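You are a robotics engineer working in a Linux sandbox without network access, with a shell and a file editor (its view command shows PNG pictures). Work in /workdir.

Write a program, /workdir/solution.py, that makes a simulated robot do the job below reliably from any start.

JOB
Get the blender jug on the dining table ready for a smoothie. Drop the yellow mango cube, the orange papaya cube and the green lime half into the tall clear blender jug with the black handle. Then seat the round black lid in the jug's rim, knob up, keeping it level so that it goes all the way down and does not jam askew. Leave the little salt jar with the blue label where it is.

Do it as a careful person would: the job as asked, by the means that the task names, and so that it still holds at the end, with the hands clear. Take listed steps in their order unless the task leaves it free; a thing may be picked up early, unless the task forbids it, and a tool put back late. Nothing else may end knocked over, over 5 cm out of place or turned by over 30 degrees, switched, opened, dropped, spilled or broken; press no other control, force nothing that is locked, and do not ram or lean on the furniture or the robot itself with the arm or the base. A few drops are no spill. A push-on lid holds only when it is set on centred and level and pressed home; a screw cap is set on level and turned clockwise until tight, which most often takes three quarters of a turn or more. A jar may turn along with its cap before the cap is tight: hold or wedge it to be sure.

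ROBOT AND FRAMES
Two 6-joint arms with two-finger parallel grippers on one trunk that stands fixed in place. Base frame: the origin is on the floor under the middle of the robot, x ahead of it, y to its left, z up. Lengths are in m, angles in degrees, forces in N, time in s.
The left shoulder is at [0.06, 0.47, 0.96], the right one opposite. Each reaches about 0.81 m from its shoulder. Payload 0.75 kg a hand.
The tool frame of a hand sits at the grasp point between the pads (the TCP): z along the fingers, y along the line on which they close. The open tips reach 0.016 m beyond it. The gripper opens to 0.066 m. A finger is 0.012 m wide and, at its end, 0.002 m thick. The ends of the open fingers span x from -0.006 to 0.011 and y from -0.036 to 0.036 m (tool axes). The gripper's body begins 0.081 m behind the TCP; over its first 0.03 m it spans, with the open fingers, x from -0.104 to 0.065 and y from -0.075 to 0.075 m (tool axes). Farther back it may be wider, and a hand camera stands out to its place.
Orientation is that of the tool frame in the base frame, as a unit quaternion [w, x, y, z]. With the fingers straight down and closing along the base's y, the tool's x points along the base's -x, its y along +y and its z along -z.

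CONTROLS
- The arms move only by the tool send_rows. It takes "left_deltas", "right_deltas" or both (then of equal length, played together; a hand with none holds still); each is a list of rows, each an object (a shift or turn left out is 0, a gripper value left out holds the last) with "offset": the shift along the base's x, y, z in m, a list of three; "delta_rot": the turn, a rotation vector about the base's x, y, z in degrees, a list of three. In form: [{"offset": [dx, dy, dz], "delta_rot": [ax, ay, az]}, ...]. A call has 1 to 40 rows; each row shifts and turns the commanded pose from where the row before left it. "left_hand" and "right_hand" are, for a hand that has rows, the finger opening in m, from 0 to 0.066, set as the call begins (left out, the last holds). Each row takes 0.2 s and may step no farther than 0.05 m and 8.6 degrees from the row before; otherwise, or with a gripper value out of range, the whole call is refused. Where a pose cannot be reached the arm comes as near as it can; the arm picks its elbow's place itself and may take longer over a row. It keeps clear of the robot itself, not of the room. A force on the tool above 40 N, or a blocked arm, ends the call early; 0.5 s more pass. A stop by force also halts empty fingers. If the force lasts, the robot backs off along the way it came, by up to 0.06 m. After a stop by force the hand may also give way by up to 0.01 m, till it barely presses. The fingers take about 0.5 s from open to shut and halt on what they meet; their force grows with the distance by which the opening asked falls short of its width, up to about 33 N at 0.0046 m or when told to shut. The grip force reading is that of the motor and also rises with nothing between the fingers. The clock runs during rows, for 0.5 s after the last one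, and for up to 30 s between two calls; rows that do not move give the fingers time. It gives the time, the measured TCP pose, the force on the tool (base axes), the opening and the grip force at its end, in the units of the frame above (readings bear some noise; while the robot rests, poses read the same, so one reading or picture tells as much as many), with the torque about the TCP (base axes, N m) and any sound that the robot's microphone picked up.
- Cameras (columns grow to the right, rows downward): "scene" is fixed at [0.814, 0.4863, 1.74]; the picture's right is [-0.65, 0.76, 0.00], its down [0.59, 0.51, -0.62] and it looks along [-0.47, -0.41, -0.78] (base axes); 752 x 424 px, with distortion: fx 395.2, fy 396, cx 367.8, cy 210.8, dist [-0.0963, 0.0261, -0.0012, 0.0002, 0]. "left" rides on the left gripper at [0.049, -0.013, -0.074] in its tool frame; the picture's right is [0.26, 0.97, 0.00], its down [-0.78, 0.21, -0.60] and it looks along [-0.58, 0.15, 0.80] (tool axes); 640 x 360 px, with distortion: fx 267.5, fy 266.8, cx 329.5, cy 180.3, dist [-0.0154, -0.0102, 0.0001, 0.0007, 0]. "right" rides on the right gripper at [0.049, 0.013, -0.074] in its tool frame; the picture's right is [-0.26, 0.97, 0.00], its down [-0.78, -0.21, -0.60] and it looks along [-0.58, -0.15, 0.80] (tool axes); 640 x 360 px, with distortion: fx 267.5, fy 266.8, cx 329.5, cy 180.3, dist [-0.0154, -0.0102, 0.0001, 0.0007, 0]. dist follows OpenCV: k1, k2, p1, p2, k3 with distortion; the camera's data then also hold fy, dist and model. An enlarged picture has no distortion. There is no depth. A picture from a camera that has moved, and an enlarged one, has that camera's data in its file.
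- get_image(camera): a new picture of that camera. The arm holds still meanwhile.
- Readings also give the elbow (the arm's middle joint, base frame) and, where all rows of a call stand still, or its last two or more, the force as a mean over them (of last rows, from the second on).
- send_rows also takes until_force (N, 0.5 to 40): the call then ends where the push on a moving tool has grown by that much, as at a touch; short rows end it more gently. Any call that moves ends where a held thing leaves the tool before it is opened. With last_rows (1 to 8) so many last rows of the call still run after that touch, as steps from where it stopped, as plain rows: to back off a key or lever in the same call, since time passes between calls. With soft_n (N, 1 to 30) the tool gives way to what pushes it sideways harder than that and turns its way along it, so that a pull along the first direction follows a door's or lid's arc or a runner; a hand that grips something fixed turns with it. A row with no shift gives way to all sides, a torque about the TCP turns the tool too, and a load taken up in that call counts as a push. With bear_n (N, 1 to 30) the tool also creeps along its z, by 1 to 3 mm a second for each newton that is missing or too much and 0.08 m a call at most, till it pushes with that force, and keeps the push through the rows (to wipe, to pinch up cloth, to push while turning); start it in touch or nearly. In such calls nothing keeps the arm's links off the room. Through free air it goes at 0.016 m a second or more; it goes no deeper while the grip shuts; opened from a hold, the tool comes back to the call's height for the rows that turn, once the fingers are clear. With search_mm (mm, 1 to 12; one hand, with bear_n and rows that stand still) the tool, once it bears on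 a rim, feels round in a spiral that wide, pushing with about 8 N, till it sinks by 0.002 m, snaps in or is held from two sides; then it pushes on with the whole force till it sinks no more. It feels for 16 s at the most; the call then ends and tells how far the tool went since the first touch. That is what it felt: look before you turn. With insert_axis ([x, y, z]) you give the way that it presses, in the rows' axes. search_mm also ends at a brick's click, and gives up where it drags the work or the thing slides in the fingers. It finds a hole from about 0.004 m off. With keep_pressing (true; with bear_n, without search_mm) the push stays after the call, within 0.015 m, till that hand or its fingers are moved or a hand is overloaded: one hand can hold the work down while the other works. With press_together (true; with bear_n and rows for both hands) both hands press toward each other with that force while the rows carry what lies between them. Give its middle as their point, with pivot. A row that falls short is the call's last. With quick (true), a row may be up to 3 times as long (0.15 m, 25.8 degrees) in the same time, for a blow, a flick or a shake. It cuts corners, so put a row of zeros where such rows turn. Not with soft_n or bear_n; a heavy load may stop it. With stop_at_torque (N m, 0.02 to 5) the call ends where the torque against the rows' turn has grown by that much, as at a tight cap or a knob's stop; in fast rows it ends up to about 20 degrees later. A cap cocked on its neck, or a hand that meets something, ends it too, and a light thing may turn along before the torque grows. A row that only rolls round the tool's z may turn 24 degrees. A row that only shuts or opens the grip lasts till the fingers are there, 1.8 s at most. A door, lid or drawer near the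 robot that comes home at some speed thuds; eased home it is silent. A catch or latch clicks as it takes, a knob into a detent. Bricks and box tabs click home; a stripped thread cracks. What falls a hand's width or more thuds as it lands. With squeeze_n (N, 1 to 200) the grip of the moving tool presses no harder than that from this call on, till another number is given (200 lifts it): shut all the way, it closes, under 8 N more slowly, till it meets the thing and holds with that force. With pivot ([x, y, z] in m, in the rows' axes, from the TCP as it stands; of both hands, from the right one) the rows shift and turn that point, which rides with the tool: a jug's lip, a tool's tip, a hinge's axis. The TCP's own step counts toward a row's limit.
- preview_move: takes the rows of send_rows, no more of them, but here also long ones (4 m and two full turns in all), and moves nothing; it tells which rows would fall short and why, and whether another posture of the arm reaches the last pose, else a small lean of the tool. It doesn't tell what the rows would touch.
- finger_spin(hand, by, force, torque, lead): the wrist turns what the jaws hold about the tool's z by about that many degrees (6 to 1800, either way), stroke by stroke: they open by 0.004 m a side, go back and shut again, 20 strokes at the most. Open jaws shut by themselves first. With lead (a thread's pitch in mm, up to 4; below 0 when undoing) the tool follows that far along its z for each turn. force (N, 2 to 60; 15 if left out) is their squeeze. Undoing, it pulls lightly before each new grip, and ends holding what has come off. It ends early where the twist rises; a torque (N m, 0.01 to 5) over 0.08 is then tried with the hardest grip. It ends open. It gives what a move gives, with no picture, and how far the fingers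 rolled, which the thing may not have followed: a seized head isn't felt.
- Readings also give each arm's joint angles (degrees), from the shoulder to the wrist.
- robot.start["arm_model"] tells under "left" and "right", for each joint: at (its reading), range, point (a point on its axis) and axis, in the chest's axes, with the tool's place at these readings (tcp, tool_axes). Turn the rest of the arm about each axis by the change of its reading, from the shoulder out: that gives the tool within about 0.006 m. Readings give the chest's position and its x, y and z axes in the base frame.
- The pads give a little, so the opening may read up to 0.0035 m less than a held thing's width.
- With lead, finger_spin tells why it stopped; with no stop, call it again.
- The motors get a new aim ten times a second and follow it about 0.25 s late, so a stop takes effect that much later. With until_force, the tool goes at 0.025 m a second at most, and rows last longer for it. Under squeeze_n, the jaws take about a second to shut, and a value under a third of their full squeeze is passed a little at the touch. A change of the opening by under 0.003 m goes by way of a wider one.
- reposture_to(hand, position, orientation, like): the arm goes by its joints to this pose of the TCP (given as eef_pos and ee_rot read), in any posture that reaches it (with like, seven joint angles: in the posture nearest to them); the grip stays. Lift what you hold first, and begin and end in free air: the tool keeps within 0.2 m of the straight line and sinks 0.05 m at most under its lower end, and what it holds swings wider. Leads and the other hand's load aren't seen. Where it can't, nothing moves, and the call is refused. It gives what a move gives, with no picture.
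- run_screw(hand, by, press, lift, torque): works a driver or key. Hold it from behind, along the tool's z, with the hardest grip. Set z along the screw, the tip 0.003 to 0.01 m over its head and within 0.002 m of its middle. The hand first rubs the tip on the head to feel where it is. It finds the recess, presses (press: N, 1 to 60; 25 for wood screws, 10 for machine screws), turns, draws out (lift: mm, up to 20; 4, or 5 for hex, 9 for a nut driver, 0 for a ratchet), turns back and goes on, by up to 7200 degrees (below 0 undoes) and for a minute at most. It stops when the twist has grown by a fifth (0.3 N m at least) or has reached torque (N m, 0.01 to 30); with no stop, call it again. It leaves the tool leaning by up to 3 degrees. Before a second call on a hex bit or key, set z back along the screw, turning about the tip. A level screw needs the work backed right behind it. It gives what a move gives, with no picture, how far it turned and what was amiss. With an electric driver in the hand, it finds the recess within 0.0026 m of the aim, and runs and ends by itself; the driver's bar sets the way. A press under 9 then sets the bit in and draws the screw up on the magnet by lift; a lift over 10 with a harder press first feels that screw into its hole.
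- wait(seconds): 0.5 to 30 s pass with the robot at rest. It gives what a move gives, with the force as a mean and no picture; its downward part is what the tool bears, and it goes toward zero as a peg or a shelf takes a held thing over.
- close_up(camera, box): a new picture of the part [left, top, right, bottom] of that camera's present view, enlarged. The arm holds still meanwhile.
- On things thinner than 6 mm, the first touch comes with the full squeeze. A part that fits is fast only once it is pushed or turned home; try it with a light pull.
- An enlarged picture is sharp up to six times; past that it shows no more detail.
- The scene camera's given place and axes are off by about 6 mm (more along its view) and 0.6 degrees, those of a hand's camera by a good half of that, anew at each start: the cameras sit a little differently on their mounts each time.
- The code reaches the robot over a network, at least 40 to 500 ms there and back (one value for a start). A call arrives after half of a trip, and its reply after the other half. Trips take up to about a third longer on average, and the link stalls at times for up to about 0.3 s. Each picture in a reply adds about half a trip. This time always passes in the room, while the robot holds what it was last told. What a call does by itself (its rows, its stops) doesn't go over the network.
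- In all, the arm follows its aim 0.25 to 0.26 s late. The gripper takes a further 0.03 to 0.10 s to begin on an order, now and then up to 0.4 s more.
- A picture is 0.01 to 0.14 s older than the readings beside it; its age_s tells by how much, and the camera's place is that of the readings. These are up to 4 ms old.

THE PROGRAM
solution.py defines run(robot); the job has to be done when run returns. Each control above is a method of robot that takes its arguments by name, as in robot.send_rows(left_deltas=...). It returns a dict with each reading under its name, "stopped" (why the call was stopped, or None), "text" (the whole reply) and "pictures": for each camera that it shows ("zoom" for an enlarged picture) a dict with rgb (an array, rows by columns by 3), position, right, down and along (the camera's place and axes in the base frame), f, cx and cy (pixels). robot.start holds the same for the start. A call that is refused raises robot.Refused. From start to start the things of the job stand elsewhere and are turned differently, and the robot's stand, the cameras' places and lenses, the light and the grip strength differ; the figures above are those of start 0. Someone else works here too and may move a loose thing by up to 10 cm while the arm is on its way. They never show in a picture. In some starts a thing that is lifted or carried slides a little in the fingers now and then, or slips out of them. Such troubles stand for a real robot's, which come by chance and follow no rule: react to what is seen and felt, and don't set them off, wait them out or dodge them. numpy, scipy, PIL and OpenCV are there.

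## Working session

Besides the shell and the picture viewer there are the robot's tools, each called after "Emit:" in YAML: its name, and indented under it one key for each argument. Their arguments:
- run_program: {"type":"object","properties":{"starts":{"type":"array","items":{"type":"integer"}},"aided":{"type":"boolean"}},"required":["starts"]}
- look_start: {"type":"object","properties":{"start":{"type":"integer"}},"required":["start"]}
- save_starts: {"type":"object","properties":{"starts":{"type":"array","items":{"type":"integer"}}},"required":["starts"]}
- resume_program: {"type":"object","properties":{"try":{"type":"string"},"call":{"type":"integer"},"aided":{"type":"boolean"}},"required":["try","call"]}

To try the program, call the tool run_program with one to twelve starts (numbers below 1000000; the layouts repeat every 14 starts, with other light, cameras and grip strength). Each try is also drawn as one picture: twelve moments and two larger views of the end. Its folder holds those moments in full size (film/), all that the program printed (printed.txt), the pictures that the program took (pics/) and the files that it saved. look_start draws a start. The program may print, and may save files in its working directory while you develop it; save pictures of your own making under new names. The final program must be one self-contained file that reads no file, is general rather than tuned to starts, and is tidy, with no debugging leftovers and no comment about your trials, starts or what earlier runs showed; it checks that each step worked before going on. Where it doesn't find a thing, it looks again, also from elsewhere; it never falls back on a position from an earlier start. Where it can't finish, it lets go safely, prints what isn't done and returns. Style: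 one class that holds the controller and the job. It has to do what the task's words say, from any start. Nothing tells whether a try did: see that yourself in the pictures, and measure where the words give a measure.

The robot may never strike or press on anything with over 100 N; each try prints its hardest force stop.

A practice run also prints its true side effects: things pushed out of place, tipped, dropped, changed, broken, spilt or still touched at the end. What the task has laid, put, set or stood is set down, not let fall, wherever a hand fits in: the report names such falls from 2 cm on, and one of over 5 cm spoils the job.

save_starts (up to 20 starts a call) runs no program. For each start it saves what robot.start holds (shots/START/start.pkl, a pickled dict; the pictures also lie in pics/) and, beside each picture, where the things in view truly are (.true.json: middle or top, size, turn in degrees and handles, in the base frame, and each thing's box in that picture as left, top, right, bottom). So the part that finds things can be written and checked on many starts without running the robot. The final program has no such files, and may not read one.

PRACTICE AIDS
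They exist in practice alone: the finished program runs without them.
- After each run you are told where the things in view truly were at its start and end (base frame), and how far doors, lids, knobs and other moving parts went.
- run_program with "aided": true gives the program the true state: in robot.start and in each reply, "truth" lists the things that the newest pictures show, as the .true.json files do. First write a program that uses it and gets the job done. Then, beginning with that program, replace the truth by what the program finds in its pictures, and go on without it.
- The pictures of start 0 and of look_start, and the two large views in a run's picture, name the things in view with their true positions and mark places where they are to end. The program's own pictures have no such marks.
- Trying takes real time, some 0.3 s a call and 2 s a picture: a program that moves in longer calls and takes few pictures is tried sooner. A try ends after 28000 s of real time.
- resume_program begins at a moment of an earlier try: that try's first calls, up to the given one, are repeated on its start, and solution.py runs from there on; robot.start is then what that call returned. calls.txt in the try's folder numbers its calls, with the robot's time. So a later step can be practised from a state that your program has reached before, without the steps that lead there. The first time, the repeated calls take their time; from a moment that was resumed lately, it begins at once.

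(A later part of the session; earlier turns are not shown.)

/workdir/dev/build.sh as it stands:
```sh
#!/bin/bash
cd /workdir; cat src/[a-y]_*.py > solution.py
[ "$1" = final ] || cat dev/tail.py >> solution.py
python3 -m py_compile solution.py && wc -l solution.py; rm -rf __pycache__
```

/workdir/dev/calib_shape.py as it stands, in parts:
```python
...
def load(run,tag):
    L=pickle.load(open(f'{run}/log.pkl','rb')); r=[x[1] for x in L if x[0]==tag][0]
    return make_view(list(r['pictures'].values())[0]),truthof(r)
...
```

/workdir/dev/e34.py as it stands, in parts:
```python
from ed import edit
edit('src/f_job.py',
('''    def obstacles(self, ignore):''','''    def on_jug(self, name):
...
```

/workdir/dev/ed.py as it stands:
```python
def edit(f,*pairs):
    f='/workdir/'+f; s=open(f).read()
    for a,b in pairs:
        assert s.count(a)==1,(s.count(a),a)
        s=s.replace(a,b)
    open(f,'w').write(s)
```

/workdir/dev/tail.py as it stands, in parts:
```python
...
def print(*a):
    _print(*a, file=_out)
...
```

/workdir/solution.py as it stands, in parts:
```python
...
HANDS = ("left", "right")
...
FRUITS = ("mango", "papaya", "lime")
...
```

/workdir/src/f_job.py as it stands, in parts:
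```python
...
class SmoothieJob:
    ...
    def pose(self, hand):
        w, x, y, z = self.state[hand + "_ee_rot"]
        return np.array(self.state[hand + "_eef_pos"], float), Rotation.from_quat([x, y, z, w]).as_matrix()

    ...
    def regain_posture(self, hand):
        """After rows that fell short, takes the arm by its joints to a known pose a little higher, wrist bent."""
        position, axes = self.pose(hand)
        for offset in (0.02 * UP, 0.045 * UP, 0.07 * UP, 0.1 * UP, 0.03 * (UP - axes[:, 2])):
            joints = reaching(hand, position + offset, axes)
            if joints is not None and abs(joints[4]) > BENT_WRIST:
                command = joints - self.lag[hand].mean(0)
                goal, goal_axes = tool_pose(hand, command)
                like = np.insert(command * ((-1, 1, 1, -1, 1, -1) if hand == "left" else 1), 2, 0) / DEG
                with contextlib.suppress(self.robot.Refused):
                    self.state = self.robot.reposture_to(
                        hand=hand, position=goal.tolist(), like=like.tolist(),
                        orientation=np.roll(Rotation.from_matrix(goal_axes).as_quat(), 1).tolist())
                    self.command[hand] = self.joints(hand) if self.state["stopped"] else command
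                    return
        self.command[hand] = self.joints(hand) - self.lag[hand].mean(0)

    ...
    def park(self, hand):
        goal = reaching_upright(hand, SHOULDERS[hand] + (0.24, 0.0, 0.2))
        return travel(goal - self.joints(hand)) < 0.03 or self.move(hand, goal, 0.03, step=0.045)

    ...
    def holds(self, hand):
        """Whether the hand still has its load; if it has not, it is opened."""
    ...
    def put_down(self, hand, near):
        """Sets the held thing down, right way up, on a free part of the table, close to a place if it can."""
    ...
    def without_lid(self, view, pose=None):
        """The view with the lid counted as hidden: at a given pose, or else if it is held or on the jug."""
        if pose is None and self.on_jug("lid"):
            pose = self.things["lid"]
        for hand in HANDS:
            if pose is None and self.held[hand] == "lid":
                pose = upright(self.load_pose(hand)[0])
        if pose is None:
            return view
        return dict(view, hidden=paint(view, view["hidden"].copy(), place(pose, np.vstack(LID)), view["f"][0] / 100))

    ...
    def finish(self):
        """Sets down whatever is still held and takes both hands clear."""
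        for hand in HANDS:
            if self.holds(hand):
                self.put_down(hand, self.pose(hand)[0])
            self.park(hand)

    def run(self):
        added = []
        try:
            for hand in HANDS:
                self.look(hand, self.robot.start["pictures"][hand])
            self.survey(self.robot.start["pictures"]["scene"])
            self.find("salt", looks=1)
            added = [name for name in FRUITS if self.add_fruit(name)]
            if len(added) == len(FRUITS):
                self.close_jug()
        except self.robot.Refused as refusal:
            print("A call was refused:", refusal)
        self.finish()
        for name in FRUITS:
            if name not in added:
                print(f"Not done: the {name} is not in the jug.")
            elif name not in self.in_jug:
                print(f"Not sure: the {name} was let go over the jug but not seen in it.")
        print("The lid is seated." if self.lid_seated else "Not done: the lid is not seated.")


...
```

Emit:
run_program:
  starts: [136,137,138,139,140,141,142,143,144,145,146,147]

```text
start 136: the program ran to its end; ended at 184 s after 110 calls; force stops 0; side effects: none; picture: runs/035_start136/film.png
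truly, at the start (base frame, m): mango chunk middle [0.403, 0.243, 0.831], turned -27.0 degrees; blender jug middle [0.566, 0.046, 0.923], turned -5.0 degrees; papaya chunk middle [0.49, 0.255, 0.831], turned -48.0 degrees; lime half middle [0.318, 0.364, 0.833], turned -7.0 degrees; blender lid middle [0.359, -0.081, 0.839], turned 101.0 degrees
truly, at the end (base frame, m): mango chunk middle [0.573, 0.045, 0.86], turned 159.0 degrees; blender jug middle [0.566, 0.046, 0.923], turned -5.0 degrees; papaya chunk middle [0.565, 0.023, 0.86], turned 156.0 degrees; lime half middle [0.52, 0.038, 0.863], turned -20.0 degrees; blender lid middle [0.539, 0.049, 1.032], turned 122.0 degrees
The lid is seated.
pictures 49 calls 110 time 184.3

start 137: the program ran to its end; ended at 191 s after 111 calls; force stops 0; side effects: none; picture: runs/035_start137/film.png
truly, at the start (base frame, m): mango chunk middle [0.375, 0.174, 0.831], turned 102.0 degrees; blender jug middle [0.469, -0.005, 0.923], turned -55.0 degrees; papaya chunk middle [0.514, 0.169, 0.831], turned -136.0 degrees; lime half middle [0.363, 0.365, 0.833], turned -21.0 degrees; blender lid middle [0.469, -0.246, 0.839], turned -97.0 degrees
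truly, at the end (base frame, m): mango chunk middle [0.481, -0.009, 0.859], turned 47.0 degrees; blender jug middle [0.469, -0.005, 0.923], turned -55.0 degrees; papaya chunk middle [0.443, -0.018, 0.86], turned 59.0 degrees; lime half middle [0.451, 0.032, 0.864], turned -89.0 degrees; blender lid middle [0.454, 0.015, 1.032], turned -74.0 degrees
The lid is seated.
pictures 50 calls 111 time 191.0

start 138: the program ran to its end; ended at 215 s after 139 calls; force stops 0; side effects: none; picture: runs/035_start138/film.png
truly, at the start (base frame, m): mango chunk middle [0.411, 0.274, 0.831], turned -39.0 degrees; blender jug middle [0.432, 0.076, 0.923], turned -178.0 degrees; papaya chunk middle [0.56, 0.244, 0.831], turned -168.0 degrees; lime half middle [0.41, 0.397, 0.833], turned -14.0 degrees; blender lid middle [0.412, -0.133, 0.839], turned 121.0 degrees
truly, at the end (base frame, m): mango chunk middle [0.46, 0.04, 0.86], turned 99.0 degrees; blender jug middle [0.432, 0.076, 0.923], turned -178.0 degrees; papaya chunk middle [0.464, 0.109, 0.859], turned -101.0 degrees; lime half middle [0.431, 0.075, 0.867], turned -20.0 degrees; blender lid middle [0.457, 0.08, 1.032], turned 127.0 degrees
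The lid is seated.
pictures 56 calls 139 time 215.2

start 139: the program ran to its end; ended at 285 s after 162 calls; force stops 0; side effects: none; picture: runs/035_start139/film.png
truly, at the start (base frame, m): mango chunk middle [0.37, 0.374, 0.831], turned -138.0 degrees; blender jug middle [0.616, 0.07, 0.923], turned -39.0 degrees; papaya chunk middle [0.636, 0.36, 0.831], turned -100.0 degrees; lime half middle [0.295, 0.409, 0.833], turned -143.0 degrees; blender lid middle [0.382, -0.204, 0.839], turned -30.0 degrees
truly, at the end (base frame, m): mango chunk middle [0.616, 0.117, 0.86], turned 62.0 degrees; blender jug middle [0.617, 0.07, 0.923], turned -39.0 degrees; lime half middle [0.58, 0.087, 0.864], turned -172.0 degrees; blender lid middle [0.597, 0.087, 1.032], turned -2.0 degrees
[ 96 t167.4] regain_posture !! l calls 1 joints (-65.4 35.7 74.2 0.8 13.6 -2.1) cmd (-65.5 33.1 73.4 0.3 13.8 -1.6) None
The lid is seated.
pictures 63 calls 162 time 285.1

start 140: the program ran to its end; ended at 197 s after 134 calls; force stops 0; side effects: none; picture: runs/035_start140/film.png
truly, at the start (base frame, m): mango chunk middle [0.358, 0.138, 0.831], turned 4.0 degrees; blender jug middle [0.504, 0.065, 0.923], turned 151.0 degrees; papaya chunk middle [0.594, 0.301, 0.831], turned 77.0 degrees; lime half middle [0.313, 0.333, 0.833], turned 150.0 degrees; blender lid middle [0.39, -0.173, 0.839], turned -135.0 degrees
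truly, at the end (base frame, m): mango chunk middle [0.553, 0.07, 0.858], turned -144.0 degrees; blender jug middle [0.504, 0.065, 0.923], turned 151.0 degrees; papaya chunk middle [0.515, 0.084, 0.858], turned 17.0 degrees; lime half middle [0.515, 0.017, 0.868], turned 167.0 degrees; blender lid middle [0.527, 0.051, 1.032], turned -115.0 degrees
The lid is seated.
pictures 55 calls 134 time 196.5

start 141: the program ran to its end; ended at 264 s after 139 calls; force stops 0; side effects: none; picture: runs/035_start141/film.png
truly, at the start (base frame, m): mango chunk middle [0.431, 0.205, 0.831], turned 87.0 degrees; blender jug middle [0.434, 0.058, 0.923], turned -176.0 degrees; papaya chunk middle [0.509, 0.204, 0.831], turned -169.0 degrees; lime half middle [0.389, 0.386, 0.833], turned -8.0 degrees; blender lid middle [0.428, -0.214, 0.839], turned -120.0 degrees
truly, at the end (base frame, m): mango chunk middle [0.486, 0.073, 0.859], turned 78.0 degrees; blender jug middle [0.434, 0.058, 0.923], turned -176.0 degrees; papaya chunk middle [0.459, 0.096, 0.86], turned -93.0 degrees; lime half middle [0.457, 0.035, 0.863], turned -57.0 degrees; blender lid middle [0.46, 0.06, 1.032], turned -103.0 degrees
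[ 93 t168.9] look_closely r lid NOT SEEN 0.62 77
The lid is seated.
pictures 61 calls 139 time 264.0

start 142: the program ran to its end; ended at 234 s after 139 calls; force stops 0; side effects: none; picture: runs/035_start142/film.png
truly, at the start (base frame, m): mango chunk middle [0.402, 0.282, 0.831], turned 124.0 degrees; blender jug middle [0.469, 0.075, 0.923], turned 159.0 degrees; papaya chunk middle [0.498, 0.241, 0.831], turned -53.0 degrees; lime half middle [0.376, 0.42, 0.833], turned 57.0 degrees; blender lid middle [0.43, -0.185, 0.839], turned 106.0 degrees
truly, at the end (base frame, m): mango chunk middle [0.519, 0.047, 0.857], turned 51.0 degrees; blender jug middle [0.469, 0.075, 0.923], turned 159.0 degrees; papaya chunk middle [0.464, 0.084, 0.859], turned -31.0 degrees; lime half middle [0.479, 0.04, 0.87], turned 28.0 degrees; blender lid middle [0.491, 0.065, 1.032], turned 56.0 degrees
[ 79 t140.9] look_closely r lid NOT SEEN 0.61 73
The lid is seated.
pictures 60 calls 139 time 233.7

start 143: the program ran to its end; ended at 216 s after 133 calls; force stops 0; side effects: none; picture: runs/035_start143/film.png
truly, at the start (base frame, m): mango chunk middle [0.452, 0.163, 0.831], turned 110.0 degrees; blender jug middle [0.528, -0.008, 0.923], turned 129.0 degrees; papaya chunk middle [0.557, 0.324, 0.831], turned 177.0 degrees; lime half middle [0.37, 0.401, 0.833], turned -126.0 degrees; blender lid middle [0.488, -0.231, 0.839], turned -95.0 degrees
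truly, at the end (base frame, m): mango chunk middle [0.519, -0.008, 0.859], turned 133.0 degrees; blender jug middle [0.528, -0.008, 0.923], turned 129.0 degrees; papaya chunk middle [0.545, 0.008, 0.86], turned 102.0 degrees; lime half middle [0.549, -0.043, 0.864], turned -156.0 degrees; blender lid middle [0.545, -0.026, 1.032], turned -81.0 degrees
   !! call 68 STOPPED stopped in row 7 (left hand): the held thing left the tool; the commanded pose is now the measured one
[ 71 t110.7] grip lime -> False width 0.0658
[ 71 t110.7] take lime FAILED
The lid is seated.
pictures 56 calls 133 time 216.2

start 144: the program ran to its end; ended at 207 s after 119 calls; force stops 0; side effects: none; picture: runs/035_start144/film.png
truly, at the start (base frame, m): mango chunk middle [0.367, 0.245, 0.831], turned -83.0 degrees; blender jug middle [0.459, 0.043, 0.923], turned 94.0 degrees; papaya chunk middle [0.618, 0.351, 0.831], turned 164.0 degrees; lime half middle [0.349, 0.414, 0.833], turned -69.0 degrees; blender lid middle [0.421, -0.262, 0.839], turned -4.0 degrees
truly, at the end (base frame, m): mango chunk middle [0.428, 0.005, 0.859], turned -70.0 degrees; blender jug middle [0.46, 0.043, 0.923], turned 93.0 degrees; papaya chunk middle [0.434, 0.04, 0.861], turned 147.0 degrees; lime half middle [0.479, 0.001, 0.863], turned -114.0 degrees; blender lid middle [0.462, 0.021, 1.032], turned 16.0 degrees
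The lid is seated.
pictures 51 calls 119 time 207.2

start 145: the program ran to its end; ended at 196 s after 133 calls; force stops 0; side effects: none; picture: runs/035_start145/film.png
truly, at the start (base frame, m): mango chunk middle [0.423, 0.385, 0.831], turned 76.0 degrees; blender jug middle [0.48, 0.12, 0.923], turned -157.0 degrees; papaya chunk middle [0.477, 0.292, 0.831], turned -82.0 degrees; lime half middle [0.319, 0.434, 0.833], turned -112.0 degrees; blender lid middle [0.366, -0.21, 0.839], turned 15.0 degrees
truly, at the end (base frame, m): mango chunk middle [0.517, 0.097, 0.86], turned 114.0 degrees; blender jug middle [0.48, 0.12, 0.923], turned -157.0 degrees; papaya chunk middle [0.538, 0.14, 0.86], turned 2.0 degrees; lime half middle [0.488, 0.134, 0.864], turned -145.0 degrees; blender lid middle [0.502, 0.129, 1.032], turned 43.0 degrees
The lid is seated.
pictures 54 calls 133 time 196.2

start 146: the program ran to its end; ended at 230 s after 136 calls; force stops 0; side effects: none; picture: runs/035_start146/film.png
truly, at the start (base frame, m): mango chunk middle [0.31, 0.143, 0.831], turned -41.0 degrees; blender jug middle [0.52, -0.019, 0.923], turned -177.0 degrees; papaya chunk middle [0.412, 0.126, 0.831], turned 134.0 degrees; lime half middle [0.3, 0.236, 0.833], turned -86.0 degrees; blender lid middle [0.505, -0.218, 0.839], turned 40.0 degrees
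truly, at the end (base frame, m): mango chunk middle [0.577, -0.009, 0.859], turned 18.0 degrees; blender jug middle [0.52, -0.019, 0.923], turned -177.0 degrees; papaya chunk middle [0.546, -0.05, 0.858], turned -86.0 degrees; lime half middle [0.534, -0.011, 0.873], turned -107.0 degrees; blender lid middle [0.545, -0.016, 1.032], turned 52.0 degrees
   !! call 66 STOPPED stopped in row 7 (left hand): the held thing left the tool; the commanded pose is now the measured one
[ 69 t112.3] grip lime -> False width 0.0662
[ 69 t112.3] take lime FAILED
The lid is seated.
pictures 58 calls 136 time 229.7

start 147: the program ran to its end; ended at 210 s after 134 calls; force stops 0; side effects: none; picture: runs/035_start147/film.png
truly, at the start (base frame, m): mango chunk middle [0.387, 0.042, 0.831], turned -136.0 degrees; blender jug middle [0.595, -0.005, 0.923], turned 98.0 degrees; papaya chunk middle [0.606, 0.314, 0.831], turned -27.0 degrees; lime half middle [0.295, 0.272, 0.833], turned -129.0 degrees; blender lid middle [0.406, -0.207, 0.839], turned 79.0 degrees
truly, at the end (base frame, m): mango chunk middle [0.615, -0.001, 0.859], turned -119.0 degrees; blender jug middle [0.595, -0.005, 0.923], turned 98.0 degrees; papaya chunk middle [0.622, -0.051, 0.861], turned -58.0 degrees; lime half middle [0.572, -0.017, 0.864], turned -91.0 degrees; blender lid middle [0.597, -0.031, 1.032], turned 83.0 degrees
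   !! call 63 STOPPED stopped in row 7 (left hand): the held thing left the tool; the commanded pose is now the measured one
[ 66 t 99.4] grip lime -> False width 0.066
[ 66 t 99.4] take lime FAILED
The lid is seated.
pictures 53 calls 134 time 210.1
```

View /workdir/runs/035_start139/film.png

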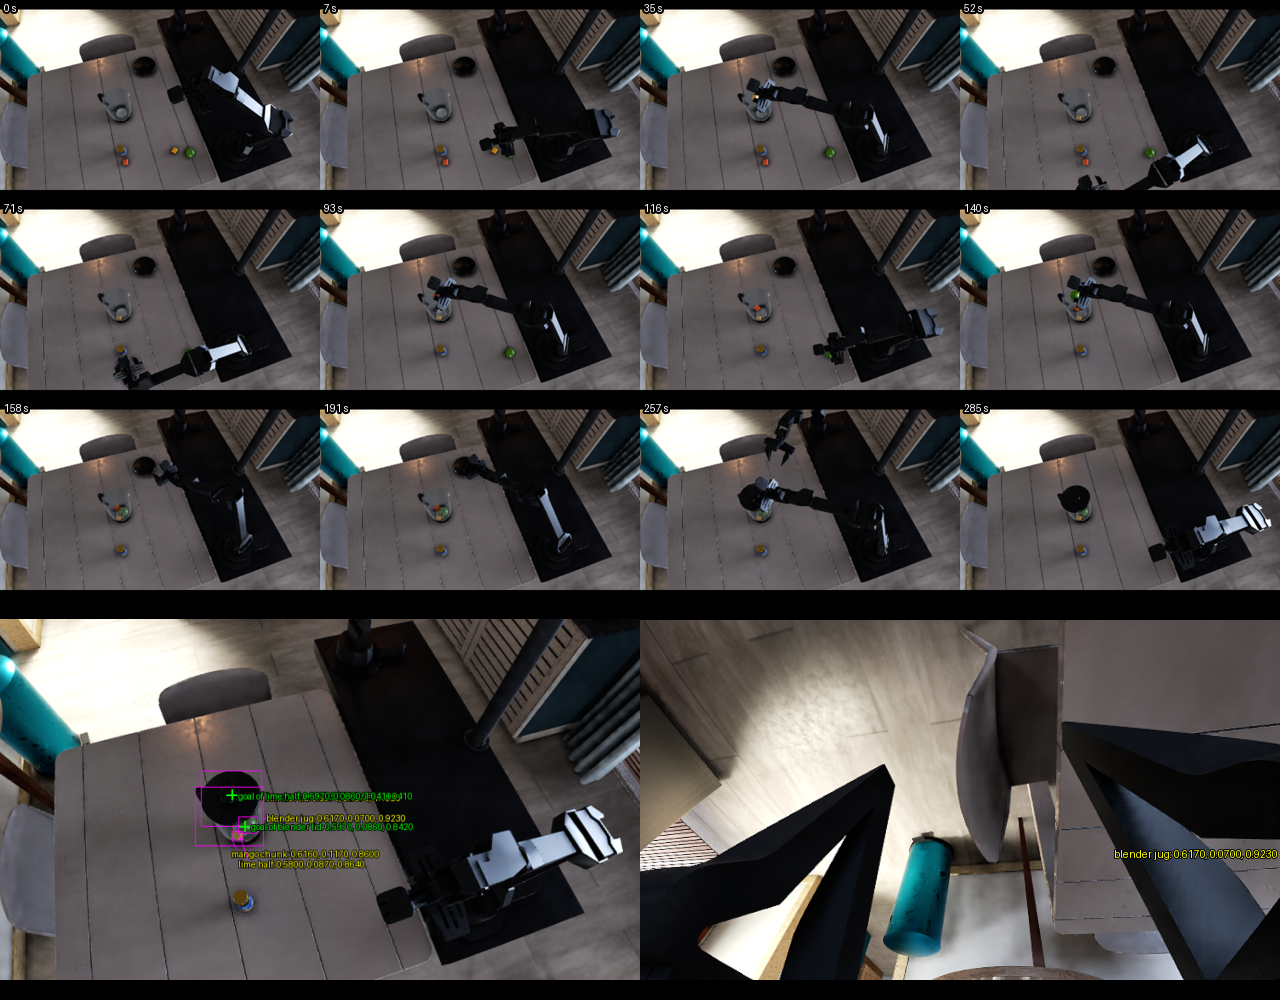

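```bash
cd /workdir; cat > dev/t39.py <<'EOF'
import glob,pickle,numpy as np,re
from scipy.spatial.transform import Rotation
rows=[]
for d in sorted(glob.glob('runs/02[2-6]_start1??/')+glob.glob('runs/03[5-9]_start1??/')):
    try: L=pickle.load(open(d+'log.pkl','rb'))
    except: continue
    for n,(nm,kw,r) in enumerate(L):
        if kw.get('squeeze_n')==15:
            h='left' if 'left_deltas' in kw else 'right'; w=r[h+'_gripper_width']
            if w>0.036:
                q=r[h+'_ee_rot']; R=Rotation.from_quat([*q[1:],q[0]]).as_matrix(); nx=L[n+1][2]
                rows.append((d[9:-1],n,w,r[h+'_finger_force'],r[h+'_eef_pos'][2],np.degrees(np.arccos(-R[2,2])),r[h+'_ft_force'][2],nx[h+'_gripper_width'],nx[h+'_finger_force'],(nx['stopped'] or '')[8:18]))
for r in sorted(rows,key=lambda r:r[2]): print('%s %d w%.4f f%.1f z%.4f t%.0f fz%.0f -> w%.4f f%.1f %s'%r)
EOF
python3 dev/t39.py
```

```text
start134 68 w0.0477 f12.4 z0.8421 t0 fz-3 -> w0.0130 f0.0 in row 8 (
start139 77 w0.0479 f13.6 z0.8406 t1 fz-2 -> w0.0479 f13.7 
start129 65 w0.0482 f13.2 z0.8414 t1 fz-0 -> w0.0482 f13.8 
start135 92 w0.0485 f12.5 z0.8414 t0 fz-1 -> w0.0485 f11.9 
start125 82 w0.0488 f13.9 z0.8391 t0 fz0 -> w0.0488 f14.4 
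start126 67 w0.0489 f14.5 z0.8402 t0 fz3 -> w0.0488 f14.7 
start134 83 w0.0489 f12.5 z0.8399 t0 fz2 -> w0.0489 f12.6 
start131 63 w0.0490 f14.0 z0.8397 t0 fz-0 -> w0.0468 f14.2 
start135 74 w0.0491 f12.6 z0.8402 t0 fz0 -> w0.0491 f12.2 
start145 75 w0.0491 f14.6 z0.8394 t0 fz-0 -> w0.0491 f14.5 
start130 70 w0.0492 f14.4 z0.8384 t0 fz6 -> w0.0492 f14.4 
start138 69 w0.0493 f14.9 z0.8387 t0 fz0 -> w0.0493 f14.7 
start133 59 w0.0497 f15.0 z0.8374 t0 fz6 -> w0.0497 f15.1 
start141 72 w0.0498 f12.6 z0.8381 t0 fz4 -> w0.0498 f12.9 
start147 79 w0.0499 f13.1 z0.8374 t0 fz1 -> w0.0499 f12.7 
start124 52 w0.0500 f12.8 z0.8380 t0 fz8 -> w0.0501 f12.3 
start128 64 w0.0500 f13.3 z0.8380 t0 fz5 -> w0.0500 f13.0 
start140 77 w0.0500 f15.4 z0.8373 t0 fz4 -> w0.0500 f15.5 
start132 68 w0.0501 f14.1 z0.8379 t0 fz4 -> w0.0502 f14.0 
start144 71 w0.0501 f12.7 z0.8372 t0 fz6 -> w0.0501 f12.7 
start147 62 w0.0501 f15.0 z0.8372 t0 fz4 -> w0.0229 f0.0 in row 7 (
start127 64 w0.0503 f14.7 z0.8375 t0 fz0 -> w0.0252 f0.0 in row 6 (
start137 51 w0.0503 f15.1 z0.8378 t0 fz2 -> w0.0503 f15.1 
start146 65 w0.0503 f14.2 z0.8379 t0 fz5 -> w0.0178 f0.1 in row 7 (
start143 84 w0.0504 f14.5 z0.8374 t0 fz4 -> w0.0503 f14.5 
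start146 83 w0.0504 f12.9 z0.8377 t0 fz6 -> w0.0504 f13.2 
start143 67 w0.0505 f14.1 z0.8372 t0 fz4 -> w0.0196 f0.1 in row 7 (
start127 81 w0.0506 f14.4 z0.8370 t0 fz9 -> w0.0502 f13.9 
start136 57 w0.0506 f12.6 z0.8374 t0 fz2 -> w0.0506 f13.0 
start142 55 w0.0512 f15.6 z0.8364 t1 fz4 -> w0.0512 f14.7 
```

```bash
cd /workdir/dev; python3 - <<'EOF'
from ed import edit
edit('src/f_job.py',
('''        for hand in HANDS:
            if self.holds(hand):
                self.put_down(hand, self.pose(hand)[0])
            self.park(hand)
''','''        for hand in HANDS * 2:  # what cannot be set down from where it is gets another try from the parked pose
            if self.holds(hand):
                self.put_down(hand, self.pose(hand)[0])
            self.park(hand)
'''),
('''        self.finish()
        for name in FRUITS:''','''        with contextlib.suppress(self.robot.Refused):
            self.finish()
        for name in FRUITS:'''))
EOF
./build.sh final; cd ..; awk 'length>120{print FILENAME": "FNR": "length}' solution.py; python3 -m pyflakes solution.py 2>&1 | head; python3 - <<'EOF'
import ast,re
s=open('/workdir/solution.py').read(); t=ast.parse(s)
names=set()
for n in ast.walk(t):
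    if isinstance(n,ast.FunctionDef): names.add(n.name)
for n in t.body:
    if isinstance(n,ast.Assign):
        for x in ast.walk(n.targets[0]):
            if isinstance(x,ast.Name): names.add(x.id)
    if isinstance(n,(ast.Import,ast.ImportFrom)): names|={a.asname or a.name for a in n.names}
names|=set(re.findall(r'self\.(\w+)',s))
print('unused:',[n for n in names if len(re.findall(r'\b'+n+r'\b',s))<2])
for f in ast.walk(t):
    if isinstance(f,ast.FunctionDef):
        st={x.id for x in ast.walk(f) if isinstance(x,ast.Name) and isinstance(x.ctx,ast.Store)}|{a.arg for a in f.args.args}
        ld={x.id for x in ast.walk(f) if isinstance(x,ast.Name) and isinstance(x.ctx,ast.Load)}
        u=st-ld-{'_','self'}
        if u: print(f.name,u)
print([l.strip() for l in s.splitlines() if re.search(r'open\(|pickle|truth|trial|debug|TODO|print\(',l)])
print(sum(isinstance(n,ast.ClassDef) for n in t.body),'class')
EOF
tail -32 solution.py
```

```text
1488 solution.py
python3.13: No module named pyflakes
unused: ['__init__']
['print("The lid lies on its knob where neither hand can turn it over.")', 'print("A call was refused:", refusal)', 'print(f"Not done: the {name} is not in the jug.")', 'print(f"Not sure: the {name} was let go over the jug but not seen in it.")', 'print("The lid is seated." if self.lid_seated else "Not done: the lid is not seated.")']
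1 class

    def finish(self):
        """Sets down whatever is still held and takes both hands clear."""
        for hand in HANDS * 2:  # what cannot be set down from where it is gets another try from the parked pose
            if self.holds(hand):
                self.put_down(hand, self.pose(hand)[0])
            self.park(hand)

    def run(self):
        added = []
        try:
            for hand in HANDS:
                self.look(hand, self.robot.start["pictures"][hand])
            self.survey(self.robot.start["pictures"]["scene"])
            self.find("salt", looks=1)
            added = [name for name in FRUITS if self.add_fruit(name)]
            if len(added) == len(FRUITS):
                self.close_jug()
        except self.robot.Refused as refusal:
            print("A call was refused:", refusal)
        with contextlib.suppress(self.robot.Refused):
            self.finish()
        for name in FRUITS:
            if name not in added:
                print(f"Not done: the {name} is not in the jug.")
            elif name not in self.in_jug:
                print(f"Not sure: the {name} was let go over the jug but not seen in it.")
        print("The lid is seated." if self.lid_seated else "Not done: the lid is not seated.")


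def run(robot):
    SmoothieJob(robot).run()
```

Emit:
run_program:
  starts: [148,149,150,151,152,153,154,155,156,157,158,159]

```text
start 148: the program ran to its end; ended at 200 s after 117 calls; force stops 0; side effects: none; picture: runs/036_start148/film.png
truly, at the start (base frame, m): mango chunk middle [0.336, 0.22, 0.831], turned 102.0 degrees; blender jug middle [0.483, 0.059, 0.923], turned 1.0 degrees; papaya chunk middle [0.539, 0.313, 0.831], turned 140.0 degrees; lime half middle [0.318, 0.39, 0.833], turned -172.0 degrees; blender lid middle [0.452, -0.208, 0.839], turned -102.0 degrees
truly, at the end (base frame, m): mango chunk middle [0.474, 0.027, 0.86], turned 114.0 degrees; blender jug middle [0.483, 0.059, 0.923], turned 1.0 degrees; papaya chunk middle [0.426, 0.05, 0.858], turned -68.0 degrees; lime half middle [0.466, 0.077, 0.864], turned 158.0 degrees; blender lid middle [0.46, 0.058, 1.032], turned -83.0 degrees
The lid is seated.

start 149: the program ran to its end; ended at 182 s after 117 calls; force stops 0; side effects: none; picture: runs/036_start149/film.png
truly, at the start (base frame, m): mango chunk middle [0.355, 0.192, 0.831], turned -60.0 degrees; blender jug middle [0.438, 0.029, 0.923], turned 101.0 degrees; papaya chunk middle [0.597, 0.153, 0.831], turned -128.0 degrees; lime half middle [0.4, 0.362, 0.833], turned 145.0 degrees; blender lid middle [0.452, -0.251, 0.839], turned 136.0 degrees
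truly, at the end (base frame, m): mango chunk middle [0.473, -0.006, 0.861], turned 172.0 degrees; blender jug middle [0.438, 0.029, 0.923], turned 101.0 degrees; papaya chunk middle [0.47, 0.026, 0.86], turned 34.0 degrees; lime half middle [0.428, -0.013, 0.863], turned 134.0 degrees; blender lid middle [0.444, 0.002, 1.032], turned 159.0 degrees
The lid is seated.

start 150: the program ran to its end; ended at 217 s after 110 calls; force stops 0; side effects: none; picture: runs/036_start150/film.png
truly, at the start (base frame, m): mango chunk middle [0.403, 0.243, 0.831], turned -27.0 degrees; blender jug middle [0.566, 0.046, 0.923], turned -5.0 degrees; papaya chunk middle [0.49, 0.255, 0.831], turned -48.0 degrees; lime half middle [0.318, 0.364, 0.833], turned -7.0 degrees; blender lid middle [0.359, -0.081, 0.839], turned 101.0 degrees
truly, at the end (base frame, m): mango chunk middle [0.555, 0.019, 0.86], turned -6.0 degrees; blender jug middle [0.566, 0.046, 0.923], turned -5.0 degrees; papaya chunk middle [0.523, 0.017, 0.859], turned -114.0 degrees; lime half middle [0.545, 0.067, 0.864], turned -46.0 degrees; blender lid middle [0.54, 0.046, 1.032], turned 123.0 degrees
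The lid is seated.

start 151: the program ran to its end; ended at 255 s after 138 calls; force stops 0; side effects: none; picture: runs/036_start151/film.png
truly, at the start (base frame, m): mango chunk middle [0.375, 0.174, 0.831], turned 102.0 degrees; blender jug middle [0.469, -0.005, 0.923], turned -55.0 degrees; papaya chunk middle [0.514, 0.169, 0.831], turned -136.0 degrees; lime half middle [0.363, 0.365, 0.833], turned -21.0 degrees; blender lid middle [0.469, -0.246, 0.839], turned -97.0 degrees
truly, at the end (base frame, m): mango chunk middle [0.488, 0.016, 0.858], turned -87.0 degrees; blender jug middle [0.469, -0.005, 0.923], turned -55.0 degrees; papaya chunk middle [0.445, -0.016, 0.86], turned 73.0 degrees; lime half middle [0.437, 0.031, 0.863], turned 39.0 degrees; blender lid middle [0.455, 0.015, 1.032], turned -75.0 degrees
The lid is seated.

start 152: the program ran to its end; ended at 174 s after 108 calls; force stops 0; side effects: none; picture: runs/036_start152/film.png
truly, at the start (base frame, m): mango chunk middle [0.411, 0.274, 0.831], turned -39.0 degrees; blender jug middle [0.432, 0.076, 0.923], turned -178.0 degrees; papaya chunk middle [0.56, 0.244, 0.831], turned -168.0 degrees; lime half middle [0.41, 0.397, 0.833], turned -14.0 degrees; blender lid middle [0.412, -0.133, 0.839], turned 121.0 degrees
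truly, at the end (base frame, m): mango chunk middle [0.484, 0.055, 0.861], turned -35.0 degrees; blender jug middle [0.432, 0.076, 0.923], turned -178.0 degrees; papaya chunk middle [0.426, 0.084, 0.857], turned 162.0 degrees; lime half middle [0.453, 0.067, 0.877], turned -55.0 degrees; blender lid middle [0.458, 0.079, 1.032], turned 127.0 degrees
The lid is seated.

start 153: the program ran to its end; ended at 260 s after 157 calls; force stops 0; side effects: none; picture: runs/036_start153/film.png
truly, at the start (base frame, m): mango chunk middle [0.37, 0.374, 0.831], turned -138.0 degrees; blender jug middle [0.616, 0.07, 0.923], turned -39.0 degrees; papaya chunk middle [0.636, 0.36, 0.831], turned -100.0 degrees; lime half middle [0.295, 0.409, 0.833], turned -143.0 degrees; blender lid middle [0.382, -0.204, 0.839], turned -30.0 degrees
truly, at the end (base frame, m): mango chunk middle [0.564, 0.101, 0.86], turned -15.0 degrees; blender jug middle [0.616, 0.07, 0.923], turned -39.0 degrees; papaya chunk middle [0.617, 0.06, 0.857], turned 37.0 degrees; lime half middle [0.597, 0.089, 0.873], turned -150.0 degrees; blender lid middle [0.597, 0.086, 1.032], turned -2.0 degrees
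The lid is seated.

start 154: the program ran to its end; ended at 218 s after 131 calls; force stops 0; side effects: none; picture: runs/036_start154/film.png
truly, at the start (base frame, m): mango chunk middle [0.358, 0.138, 0.831], turned 4.0 degrees; blender jug middle [0.504, 0.065, 0.923], turned 151.0 degrees; papaya chunk middle [0.594, 0.301, 0.831], turned 77.0 degrees; lime half middle [0.313, 0.333, 0.833], turned 150.0 degrees; blender lid middle [0.39, -0.173, 0.839], turned -135.0 degrees
truly, at the end (base frame, m): mango chunk middle [0.497, 0.063, 0.859], turned 3.0 degrees; blender jug middle [0.504, 0.065, 0.923], turned 151.0 degrees; papaya chunk middle [0.525, 0.02, 0.858], turned 0.0 degrees; lime half middle [0.548, 0.062, 0.863], turned 141.0 degrees; blender lid middle [0.528, 0.055, 1.032], turned -115.0 degrees
The lid is seated.

start 155: the program ran to its end; ended at 196 s after 124 calls; force stops 0; side effects: none; picture: runs/036_start155/film.png
truly, at the start (base frame, m): mango chunk middle [0.431, 0.205, 0.831], turned 87.0 degrees; blender jug middle [0.434, 0.058, 0.923], turned -176.0 degrees; papaya chunk middle [0.509, 0.204, 0.831], turned -169.0 degrees; lime half middle [0.389, 0.386, 0.833], turned -8.0 degrees; blender lid middle [0.428, -0.214, 0.839], turned -120.0 degrees
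truly, at the end (base frame, m): mango chunk middle [0.491, 0.073, 0.858], turned -66.0 degrees; blender jug middle [0.434, 0.058, 0.923], turned -176.0 degrees; papaya chunk middle [0.456, 0.094, 0.859], turned 7.0 degrees; lime half middle [0.458, 0.036, 0.863], turned -57.0 degrees; blender lid middle [0.458, 0.06, 1.032], turned -104.0 degrees
The lid is seated.

start 156: the program ran to its end; ended at 225 s after 113 calls; force stops 0; side effects: none; picture: runs/036_start156/film.png
truly, at the start (base frame, m): mango chunk middle [0.402, 0.282, 0.831], turned 124.0 degrees; blender jug middle [0.469, 0.075, 0.923], turned 159.0 degrees; papaya chunk middle [0.498, 0.241, 0.831], turned -53.0 degrees; lime half middle [0.376, 0.42, 0.833], turned 57.0 degrees; blender lid middle [0.43, -0.185, 0.839], turned 106.0 degrees
truly, at the end (base frame, m): mango chunk middle [0.515, 0.093, 0.859], turned -130.0 degrees; blender jug middle [0.469, 0.075, 0.923], turned 159.0 degrees; papaya chunk middle [0.497, 0.033, 0.858], turned 10.0 degrees; lime half middle [0.471, 0.078, 0.862], turned -44.0 degrees; blender lid middle [0.491, 0.067, 1.032], turned 118.0 degrees
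The lid is seated.

start 157: the program ran to its end; ended at 222 s after 127 calls; force stops 0; side effects: none; picture: runs/036_start157/film.png
truly, at the start (base frame, m): mango chunk middle [0.452, 0.163, 0.831], turned 110.0 degrees; blender jug middle [0.528, -0.008, 0.923], turned 129.0 degrees; papaya chunk middle [0.557, 0.324, 0.831], turned 177.0 degrees; lime half middle [0.37, 0.401, 0.833], turned -126.0 degrees; blender lid middle [0.488, -0.231, 0.839], turned -95.0 degrees
truly, at the end (base frame, m): mango chunk middle [0.576, -0.033, 0.858], turned -8.0 degrees; blender jug middle [0.528, -0.008, 0.923], turned 129.0 degrees; papaya chunk middle [0.535, 0.006, 0.858], turned -161.0 degrees; lime half middle [0.546, -0.057, 0.871], turned -172.0 degrees; blender lid middle [0.543, -0.027, 1.032], turned -82.0 degrees
The lid is seated.

start 158: the program ran to its end; ended at 189 s after 120 calls; force stops 0; side effects: none; picture: runs/036_start158/film.png
truly, at the start (base frame, m): mango chunk middle [0.367, 0.245, 0.831], turned -83.0 degrees; blender jug middle [0.459, 0.043, 0.923], turned 94.0 degrees; papaya chunk middle [0.618, 0.351, 0.831], turned 164.0 degrees; lime half middle [0.349, 0.414, 0.833], turned -69.0 degrees; blender lid middle [0.421, -0.262, 0.839], turned -4.0 degrees
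truly, at the end (base frame, m): mango chunk middle [0.49, 0.033, 0.858], turned 25.0 degrees; blender jug middle [0.459, 0.043, 0.923], turned 93.0 degrees; papaya chunk middle [0.429, 0.004, 0.859], turned -68.0 degrees; lime half middle [0.459, 0.015, 0.874], turned -101.0 degrees; blender lid middle [0.462, 0.019, 1.032], turned 26.0 degrees
The lid is seated.

start 159: the program ran to its end; ended at 323 s after 161 calls; force stops 6, the hardest at 40 N; side effects: none; picture: runs/036_start159/film.png
truly, at the start (base frame, m): mango chunk middle [0.423, 0.385, 0.831], turned 76.0 degrees; blender jug middle [0.48, 0.12, 0.923], turned -157.0 degrees; papaya chunk middle [0.477, 0.292, 0.831], turned -82.0 degrees; lime half middle [0.319, 0.434, 0.833], turned -112.0 degrees; blender lid middle [0.366, -0.21, 0.839], turned 15.0 degrees
truly, at the end (base frame, m): mango chunk middle [0.469, 0.141, 0.859], turned 72.0 degrees; blender jug middle [0.48, 0.12, 0.923], turned -157.0 degrees; papaya chunk middle [0.478, 0.107, 0.861], turned 31.0 degrees; lime half middle [0.535, 0.123, 0.869], turned -111.0 degrees; blender lid middle [0.503, 0.131, 1.032], turned 46.0 degrees
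The lid is seated.
```

```bash
cd /workdir; ls runs/036_start159; sed -n 1,5p runs/036_start159/calls.txt | cut -c1-200; grep -n -i "stop" runs/036_start159/calls.txt | cut -c1-260; cp solution.py dev/final_036.py
```

```text
calls.txt
film
film.png
pics
printed.txt
solution.py
1 1.0 s close_up
2 1.6 s get_image
3 2.8 s get_image
4 3.6 s get_image
5 8.7 s send_rows
```

View /workdir/runs/036_start159/film.png

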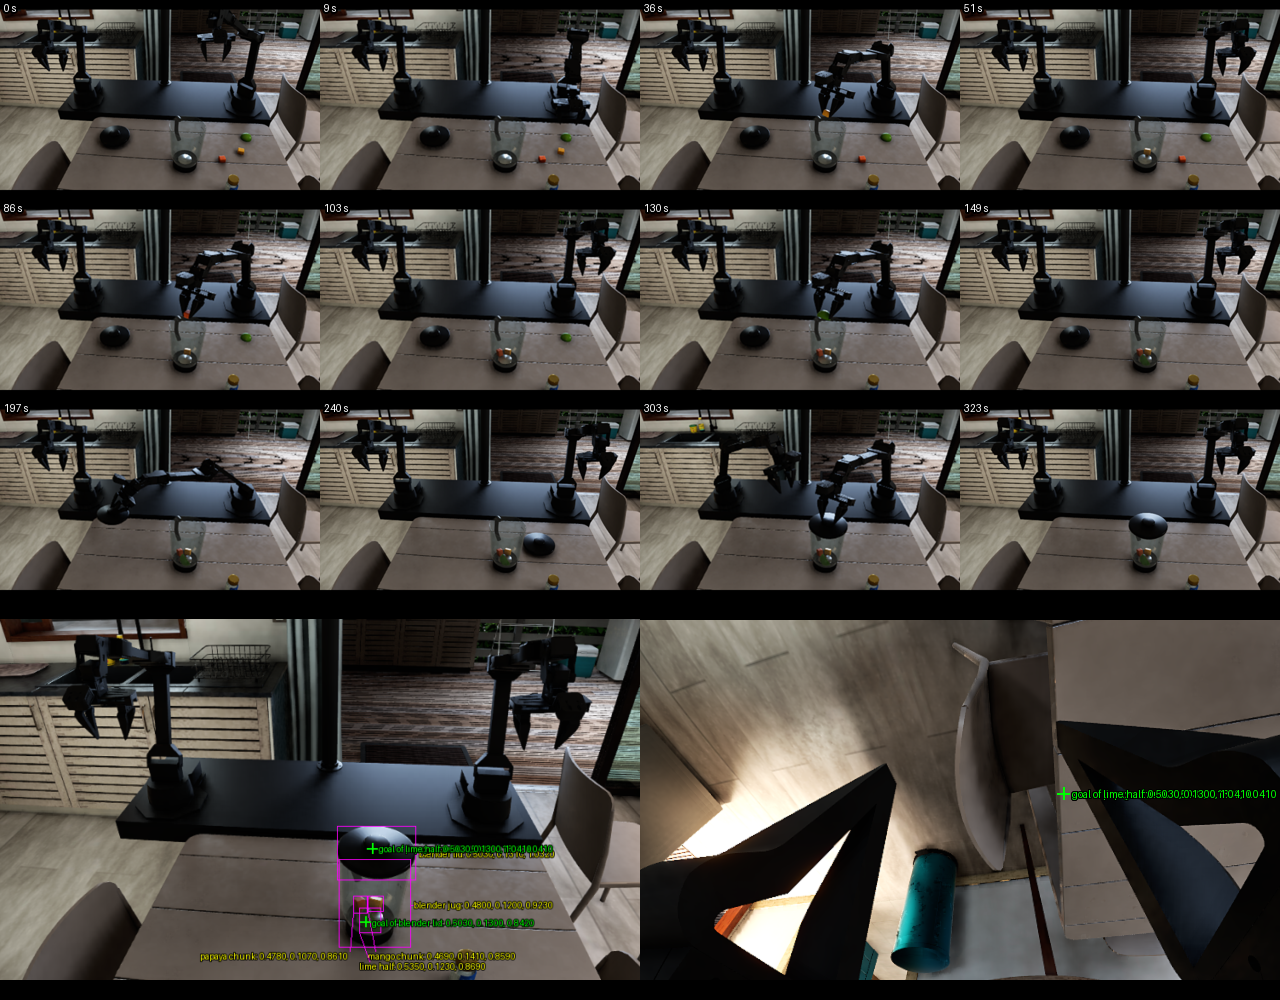

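```bash
cd /workdir; sed -n 78,125p runs/036_start159/calls.txt | awk '{printf "%s:%s%s ", $1,$2,substr($4,1,1)}'; echo; dev/build.sh
```

```text
78:161.4r 79:164.2s 80:165.7s 81:166.1g 82:167.2g 83:172.2s 84:173.5s 85:174.8s 86:176.1s 87:176.6g 88:178.1s 89:179.5s 90:179.9g 91:183.7s 92:184.1g 93:186.4s 94:188.3s 95:190.2s 96:193.2s 97:196.1s 98:197.5s 99:199.9w 100:202.7s 101:205.3s 102:208.8s 103:210.1s 104:212.5w 105:221.9s 106:223.5s 107:224.8s 108:229.7s 109:231.2s 110:234.6s 111:239.2s 112:239.6g 113:243.7s 114:244.2g 115:244.9g 116:248.0s 117:249.3s 118:250.6s 119:251.1g 120:252.7s 121:254.0s 122:254.4g 123:257.6s 124:258.9s 125:260.3s 
1585 solution.py
```

Emit:
run_program:
  starts: [159]

```text
start 159: the program ran to its end; ended at 242 s after 120 calls; force stops 0; side effects: none; picture: runs/037_start159/film.png
truly, at the start (base frame, m): mango chunk middle [0.423, 0.385, 0.831], turned 76.0 degrees; blender jug middle [0.48, 0.12, 0.923], turned -157.0 degrees; papaya chunk middle [0.477, 0.292, 0.831], turned -82.0 degrees; lime half middle [0.319, 0.434, 0.833], turned -112.0 degrees; blender lid middle [0.366, -0.21, 0.839], turned 15.0 degrees
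truly, at the end (base frame, m): mango chunk middle [0.538, 0.134, 0.858], turned 94.0 degrees; blender jug middle [0.48, 0.12, 0.923], turned -157.0 degrees; papaya chunk middle [0.512, 0.162, 0.861], turned 93.0 degrees; lime half middle [0.489, 0.122, 0.864], turned -138.0 degrees; blender lid middle [0.504, 0.13, 1.032], turned 43.0 degrees
The lid is seated.
pictures 54 calls 120 time 242.2
```

```bash
cd /workdir; sed -n '/look_closely . lid/,$p' runs/037_start159/trace.txt | cut -c1-170 | head -12; python3 - <<'EOF'
import pickle
L=pickle.load(open('/workdir/runs/037_start159/log.pkl','rb'))
for n,(nm,kw,r) in enumerate(L):
    if 74<n<104 and 'left_deltas' in kw: print(n,len(kw['left_deltas']),r['time'],r['left_eef_pos'],r['left_joint angles'],r['left_ft_force'],r['left_gripper_width'])
EOF
cat > solution.py <<'EOF'
def run(robot):
    r = robot.start
    print(r["stopped"], r["left_eef_pos"], r["left_joint angles"], r["left_ft_force"], r["left_gripper_width"])
EOF
```

```text
[ 80 t161.5] look_closely l lid tilt 54 in tool (-37.5 16.6 107.1) vs true (375.3 -207.1 830.0) lean/yaw (-2.6 0.8 0.0) share 0.84
[ 83 t167.8] look_closely l lid tilt 51 in tool (1.9 -9.6 41.5) vs true (367.7 -210.9 828.1) lean/yaw (-3.2 1.4 -0.0) share 0.83
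[ 87 t172.6] look_closely l lid tilt 51 in tool (1.1 -0.0 40.0) vs true (367.4 -210.3 827.9) lean/yaw (-3.2 1.3 -0.0) share 0.88
[ 89 t176.9] look_closely l lid tilt 51 in tool (1.6 -0.1 1.6) vs true (367.0 -209.9 827.3) lean/yaw (-2.8 1.5 0.0) share 0.78
[ 91 t185.7] grip lid -> True width 0.0505
[ 99 t202.9] post_watcher right (502.2 138.8 826.7) (2.0 0.6) scene (510.4 130.5 828.1) (0.4 0.1) 0.80/197 0.82/201
[103 t212.8] measure_lid (-1.0 -4.3 40.6)(0.1 0.1) | r (-1.3 -4.5 40.7)(-0.1 0.5) 0.95/107 0.78/147 | s (-0.9 -4.3 40.5)(0.4 -0.3) 0.90/94 0.86/155
[107 t217.7] measure_lid (0.5 -0.4 18.1)(-0.2 -0.5) | r (0.6 -0.2 18.0)(-0.4 -0.2) 0.93/100 0.76/134 | s (0.9 -0.5 18.3)(0.1 -0.8) 0.93/97 0.83/133
[110 t222.2] measure_lid (-1.3 -0.0 -0.4)(0.2 0.4) | r (-0.7 1.0 -0.9)(0.3 0.5) 0.91/94 0.72/100 | s (-1.4 -0.1 -0.5)(0.2 0.2) 0.91/96 0.83/110
[113 t225.5] measure_lid (0.2 -1.4 -0.4)(0.2 0.4) | r (1.3 -0.3 -1.3)(0.2 0.4) 0.92/96 0.76/106 | s (0.1 -1.5 -0.5)(0.2 0.2) 0.92/97 0.83/111
[114 t228.3] press_lid_home -> True
[115 t229.8] release l at (499.3 136.3 1066.4) tilt 53 jug est (505.0 133.9 826.6) shift (2.6 -7.6 -2.1)
77 33 160.0 [0.3058, -0.1105, 0.892] [66.8, 34.3, 0.0, 88.5, 9.2, 4.0, -9.4] [2.3, -3.3, 5.4] 0.066
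78 3 161.5 [0.3148, -0.1078, 0.9067] [65.9, 32.9, 0.0, 88.3, 11.2, 4.7, -11.5] [-0.5, -0.4, -10.5] 0.066
81 9 166.5 [0.3572, -0.1732, 0.9012] [65.0, 49.0, 0.0, 57.6, 1.5, 22.0, -1.5] [-11.3, 24.4, 1.3] 0.066
82 2 167.8 [0.3607, -0.1734, 0.9003] [65.0, 49.5, 0.0, 56.6, -0.5, 23.0, 0.0] [-11.4, 25.2, 0.2] 0.066
84 2 170.0 [0.3539, -0.1787, 0.8996] [65.6, 50.1, 0.0, 55.8, 0.0, 23.1, 0.2] [-11.8, 25.5, -0.3] 0.066
85 2 171.3 [0.3533, -0.1759, 0.8923] [65.6, 50.1, 0.0, 56.8, -0.4, 22.6, 0.6] [13.3, -27.2, -3.4] 0.066
86 2 172.6 [0.3527, -0.1773, 0.8988] [65.6, 49.8, 0.0, 56.3, 0.3, 23.3, -0.4] [-1.6, 1.4, -10.3] 0.066
88 13 176.9 [0.3646, -0.2042, 0.8742] [65.7, 60.0, 0.0, 41.5, -0.2, 27.1, 0.0] [-13.7, 31.6, 1.2] 0.066
90 2 184.0 [0.3645, -0.2049, 0.8745] [65.9, 60.2, 0.0, 41.2, -1.2, 27.2, 1.2] [-5.1, 13.6, 1.9] 0.0505
91 4 185.7 [0.3633, -0.2038, 0.916] [65.9, 57.9, 0.0, 37.2, -0.9, 34.2, 1.0] [-0.5, 1.7, -10.2] 0.0505
92 33 193.8 [0.341, 0.2597, 1.1571] [36.6, -31.9, 0.0, 116.3, 0.4, 42.2, -1.0] [8.4, -9.0, 7.8] 0.0505
93 3 195.4 [0.3411, 0.2506, 1.1291] [38.3, -30.4, 0.0, 119.6, -0.9, 39.0, 0.7] [-0.7, 0.9, 6.3] 0.0505
100 20 211.5 [0.4946, 0.1326, 1.1001] [37.8, 7.2, 0.0, 87.2, -0.1, 35.1, -0.3] [-11.3, 9.0, -4.7] 0.0505
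101 2 212.8 [0.4977, 0.1326, 1.1074] [37.5, 7.2, 0.0, 86.3, 0.6, 34.9, -1.0] [-0.7, -1.8, -9.8] 0.0505
```

Emit:
resume_program:
  try: "036_start159"
  call: 97

```text
start 159: the program ran to its end; ended at 196 s after 0 calls; force stops 3, the hardest at 40 N; side effects: blender lid is still touched; picture: runs/038_start159/film.png
truly, at the start (base frame, m): mango chunk middle [0.423, 0.385, 0.831], turned 76.0 degrees; blender jug middle [0.48, 0.12, 0.923], turned -157.0 degrees; papaya chunk middle [0.477, 0.292, 0.831], turned -82.0 degrees; lime half middle [0.319, 0.434, 0.833], turned -112.0 degrees; blender lid middle [0.366, -0.21, 0.839], turned 15.0 degrees
truly, at the end (base frame, m): mango chunk middle [0.469, 0.141, 0.859], turned 72.0 degrees; blender jug middle [0.48, 0.12, 0.923], turned -157.0 degrees; papaya chunk middle [0.478, 0.107, 0.861], turned 30.0 degrees; lime half middle [0.535, 0.124, 0.869], turned -111.0 degrees; blender lid middle [0.369, -0.203, 0.972], turned 15.0 degrees
stopped in row 8 (left hand): the force on the tool passed its limit at 40 N (the readings are from after the stop); the commanded pose is now the measured one [0.3683, -0.1965, 1.0032] [64.9, 50.9, 0.0, 36.3, 1.5, 37.6, -1.3] [-7.1, 14.5, -2.4] 0.0503
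```

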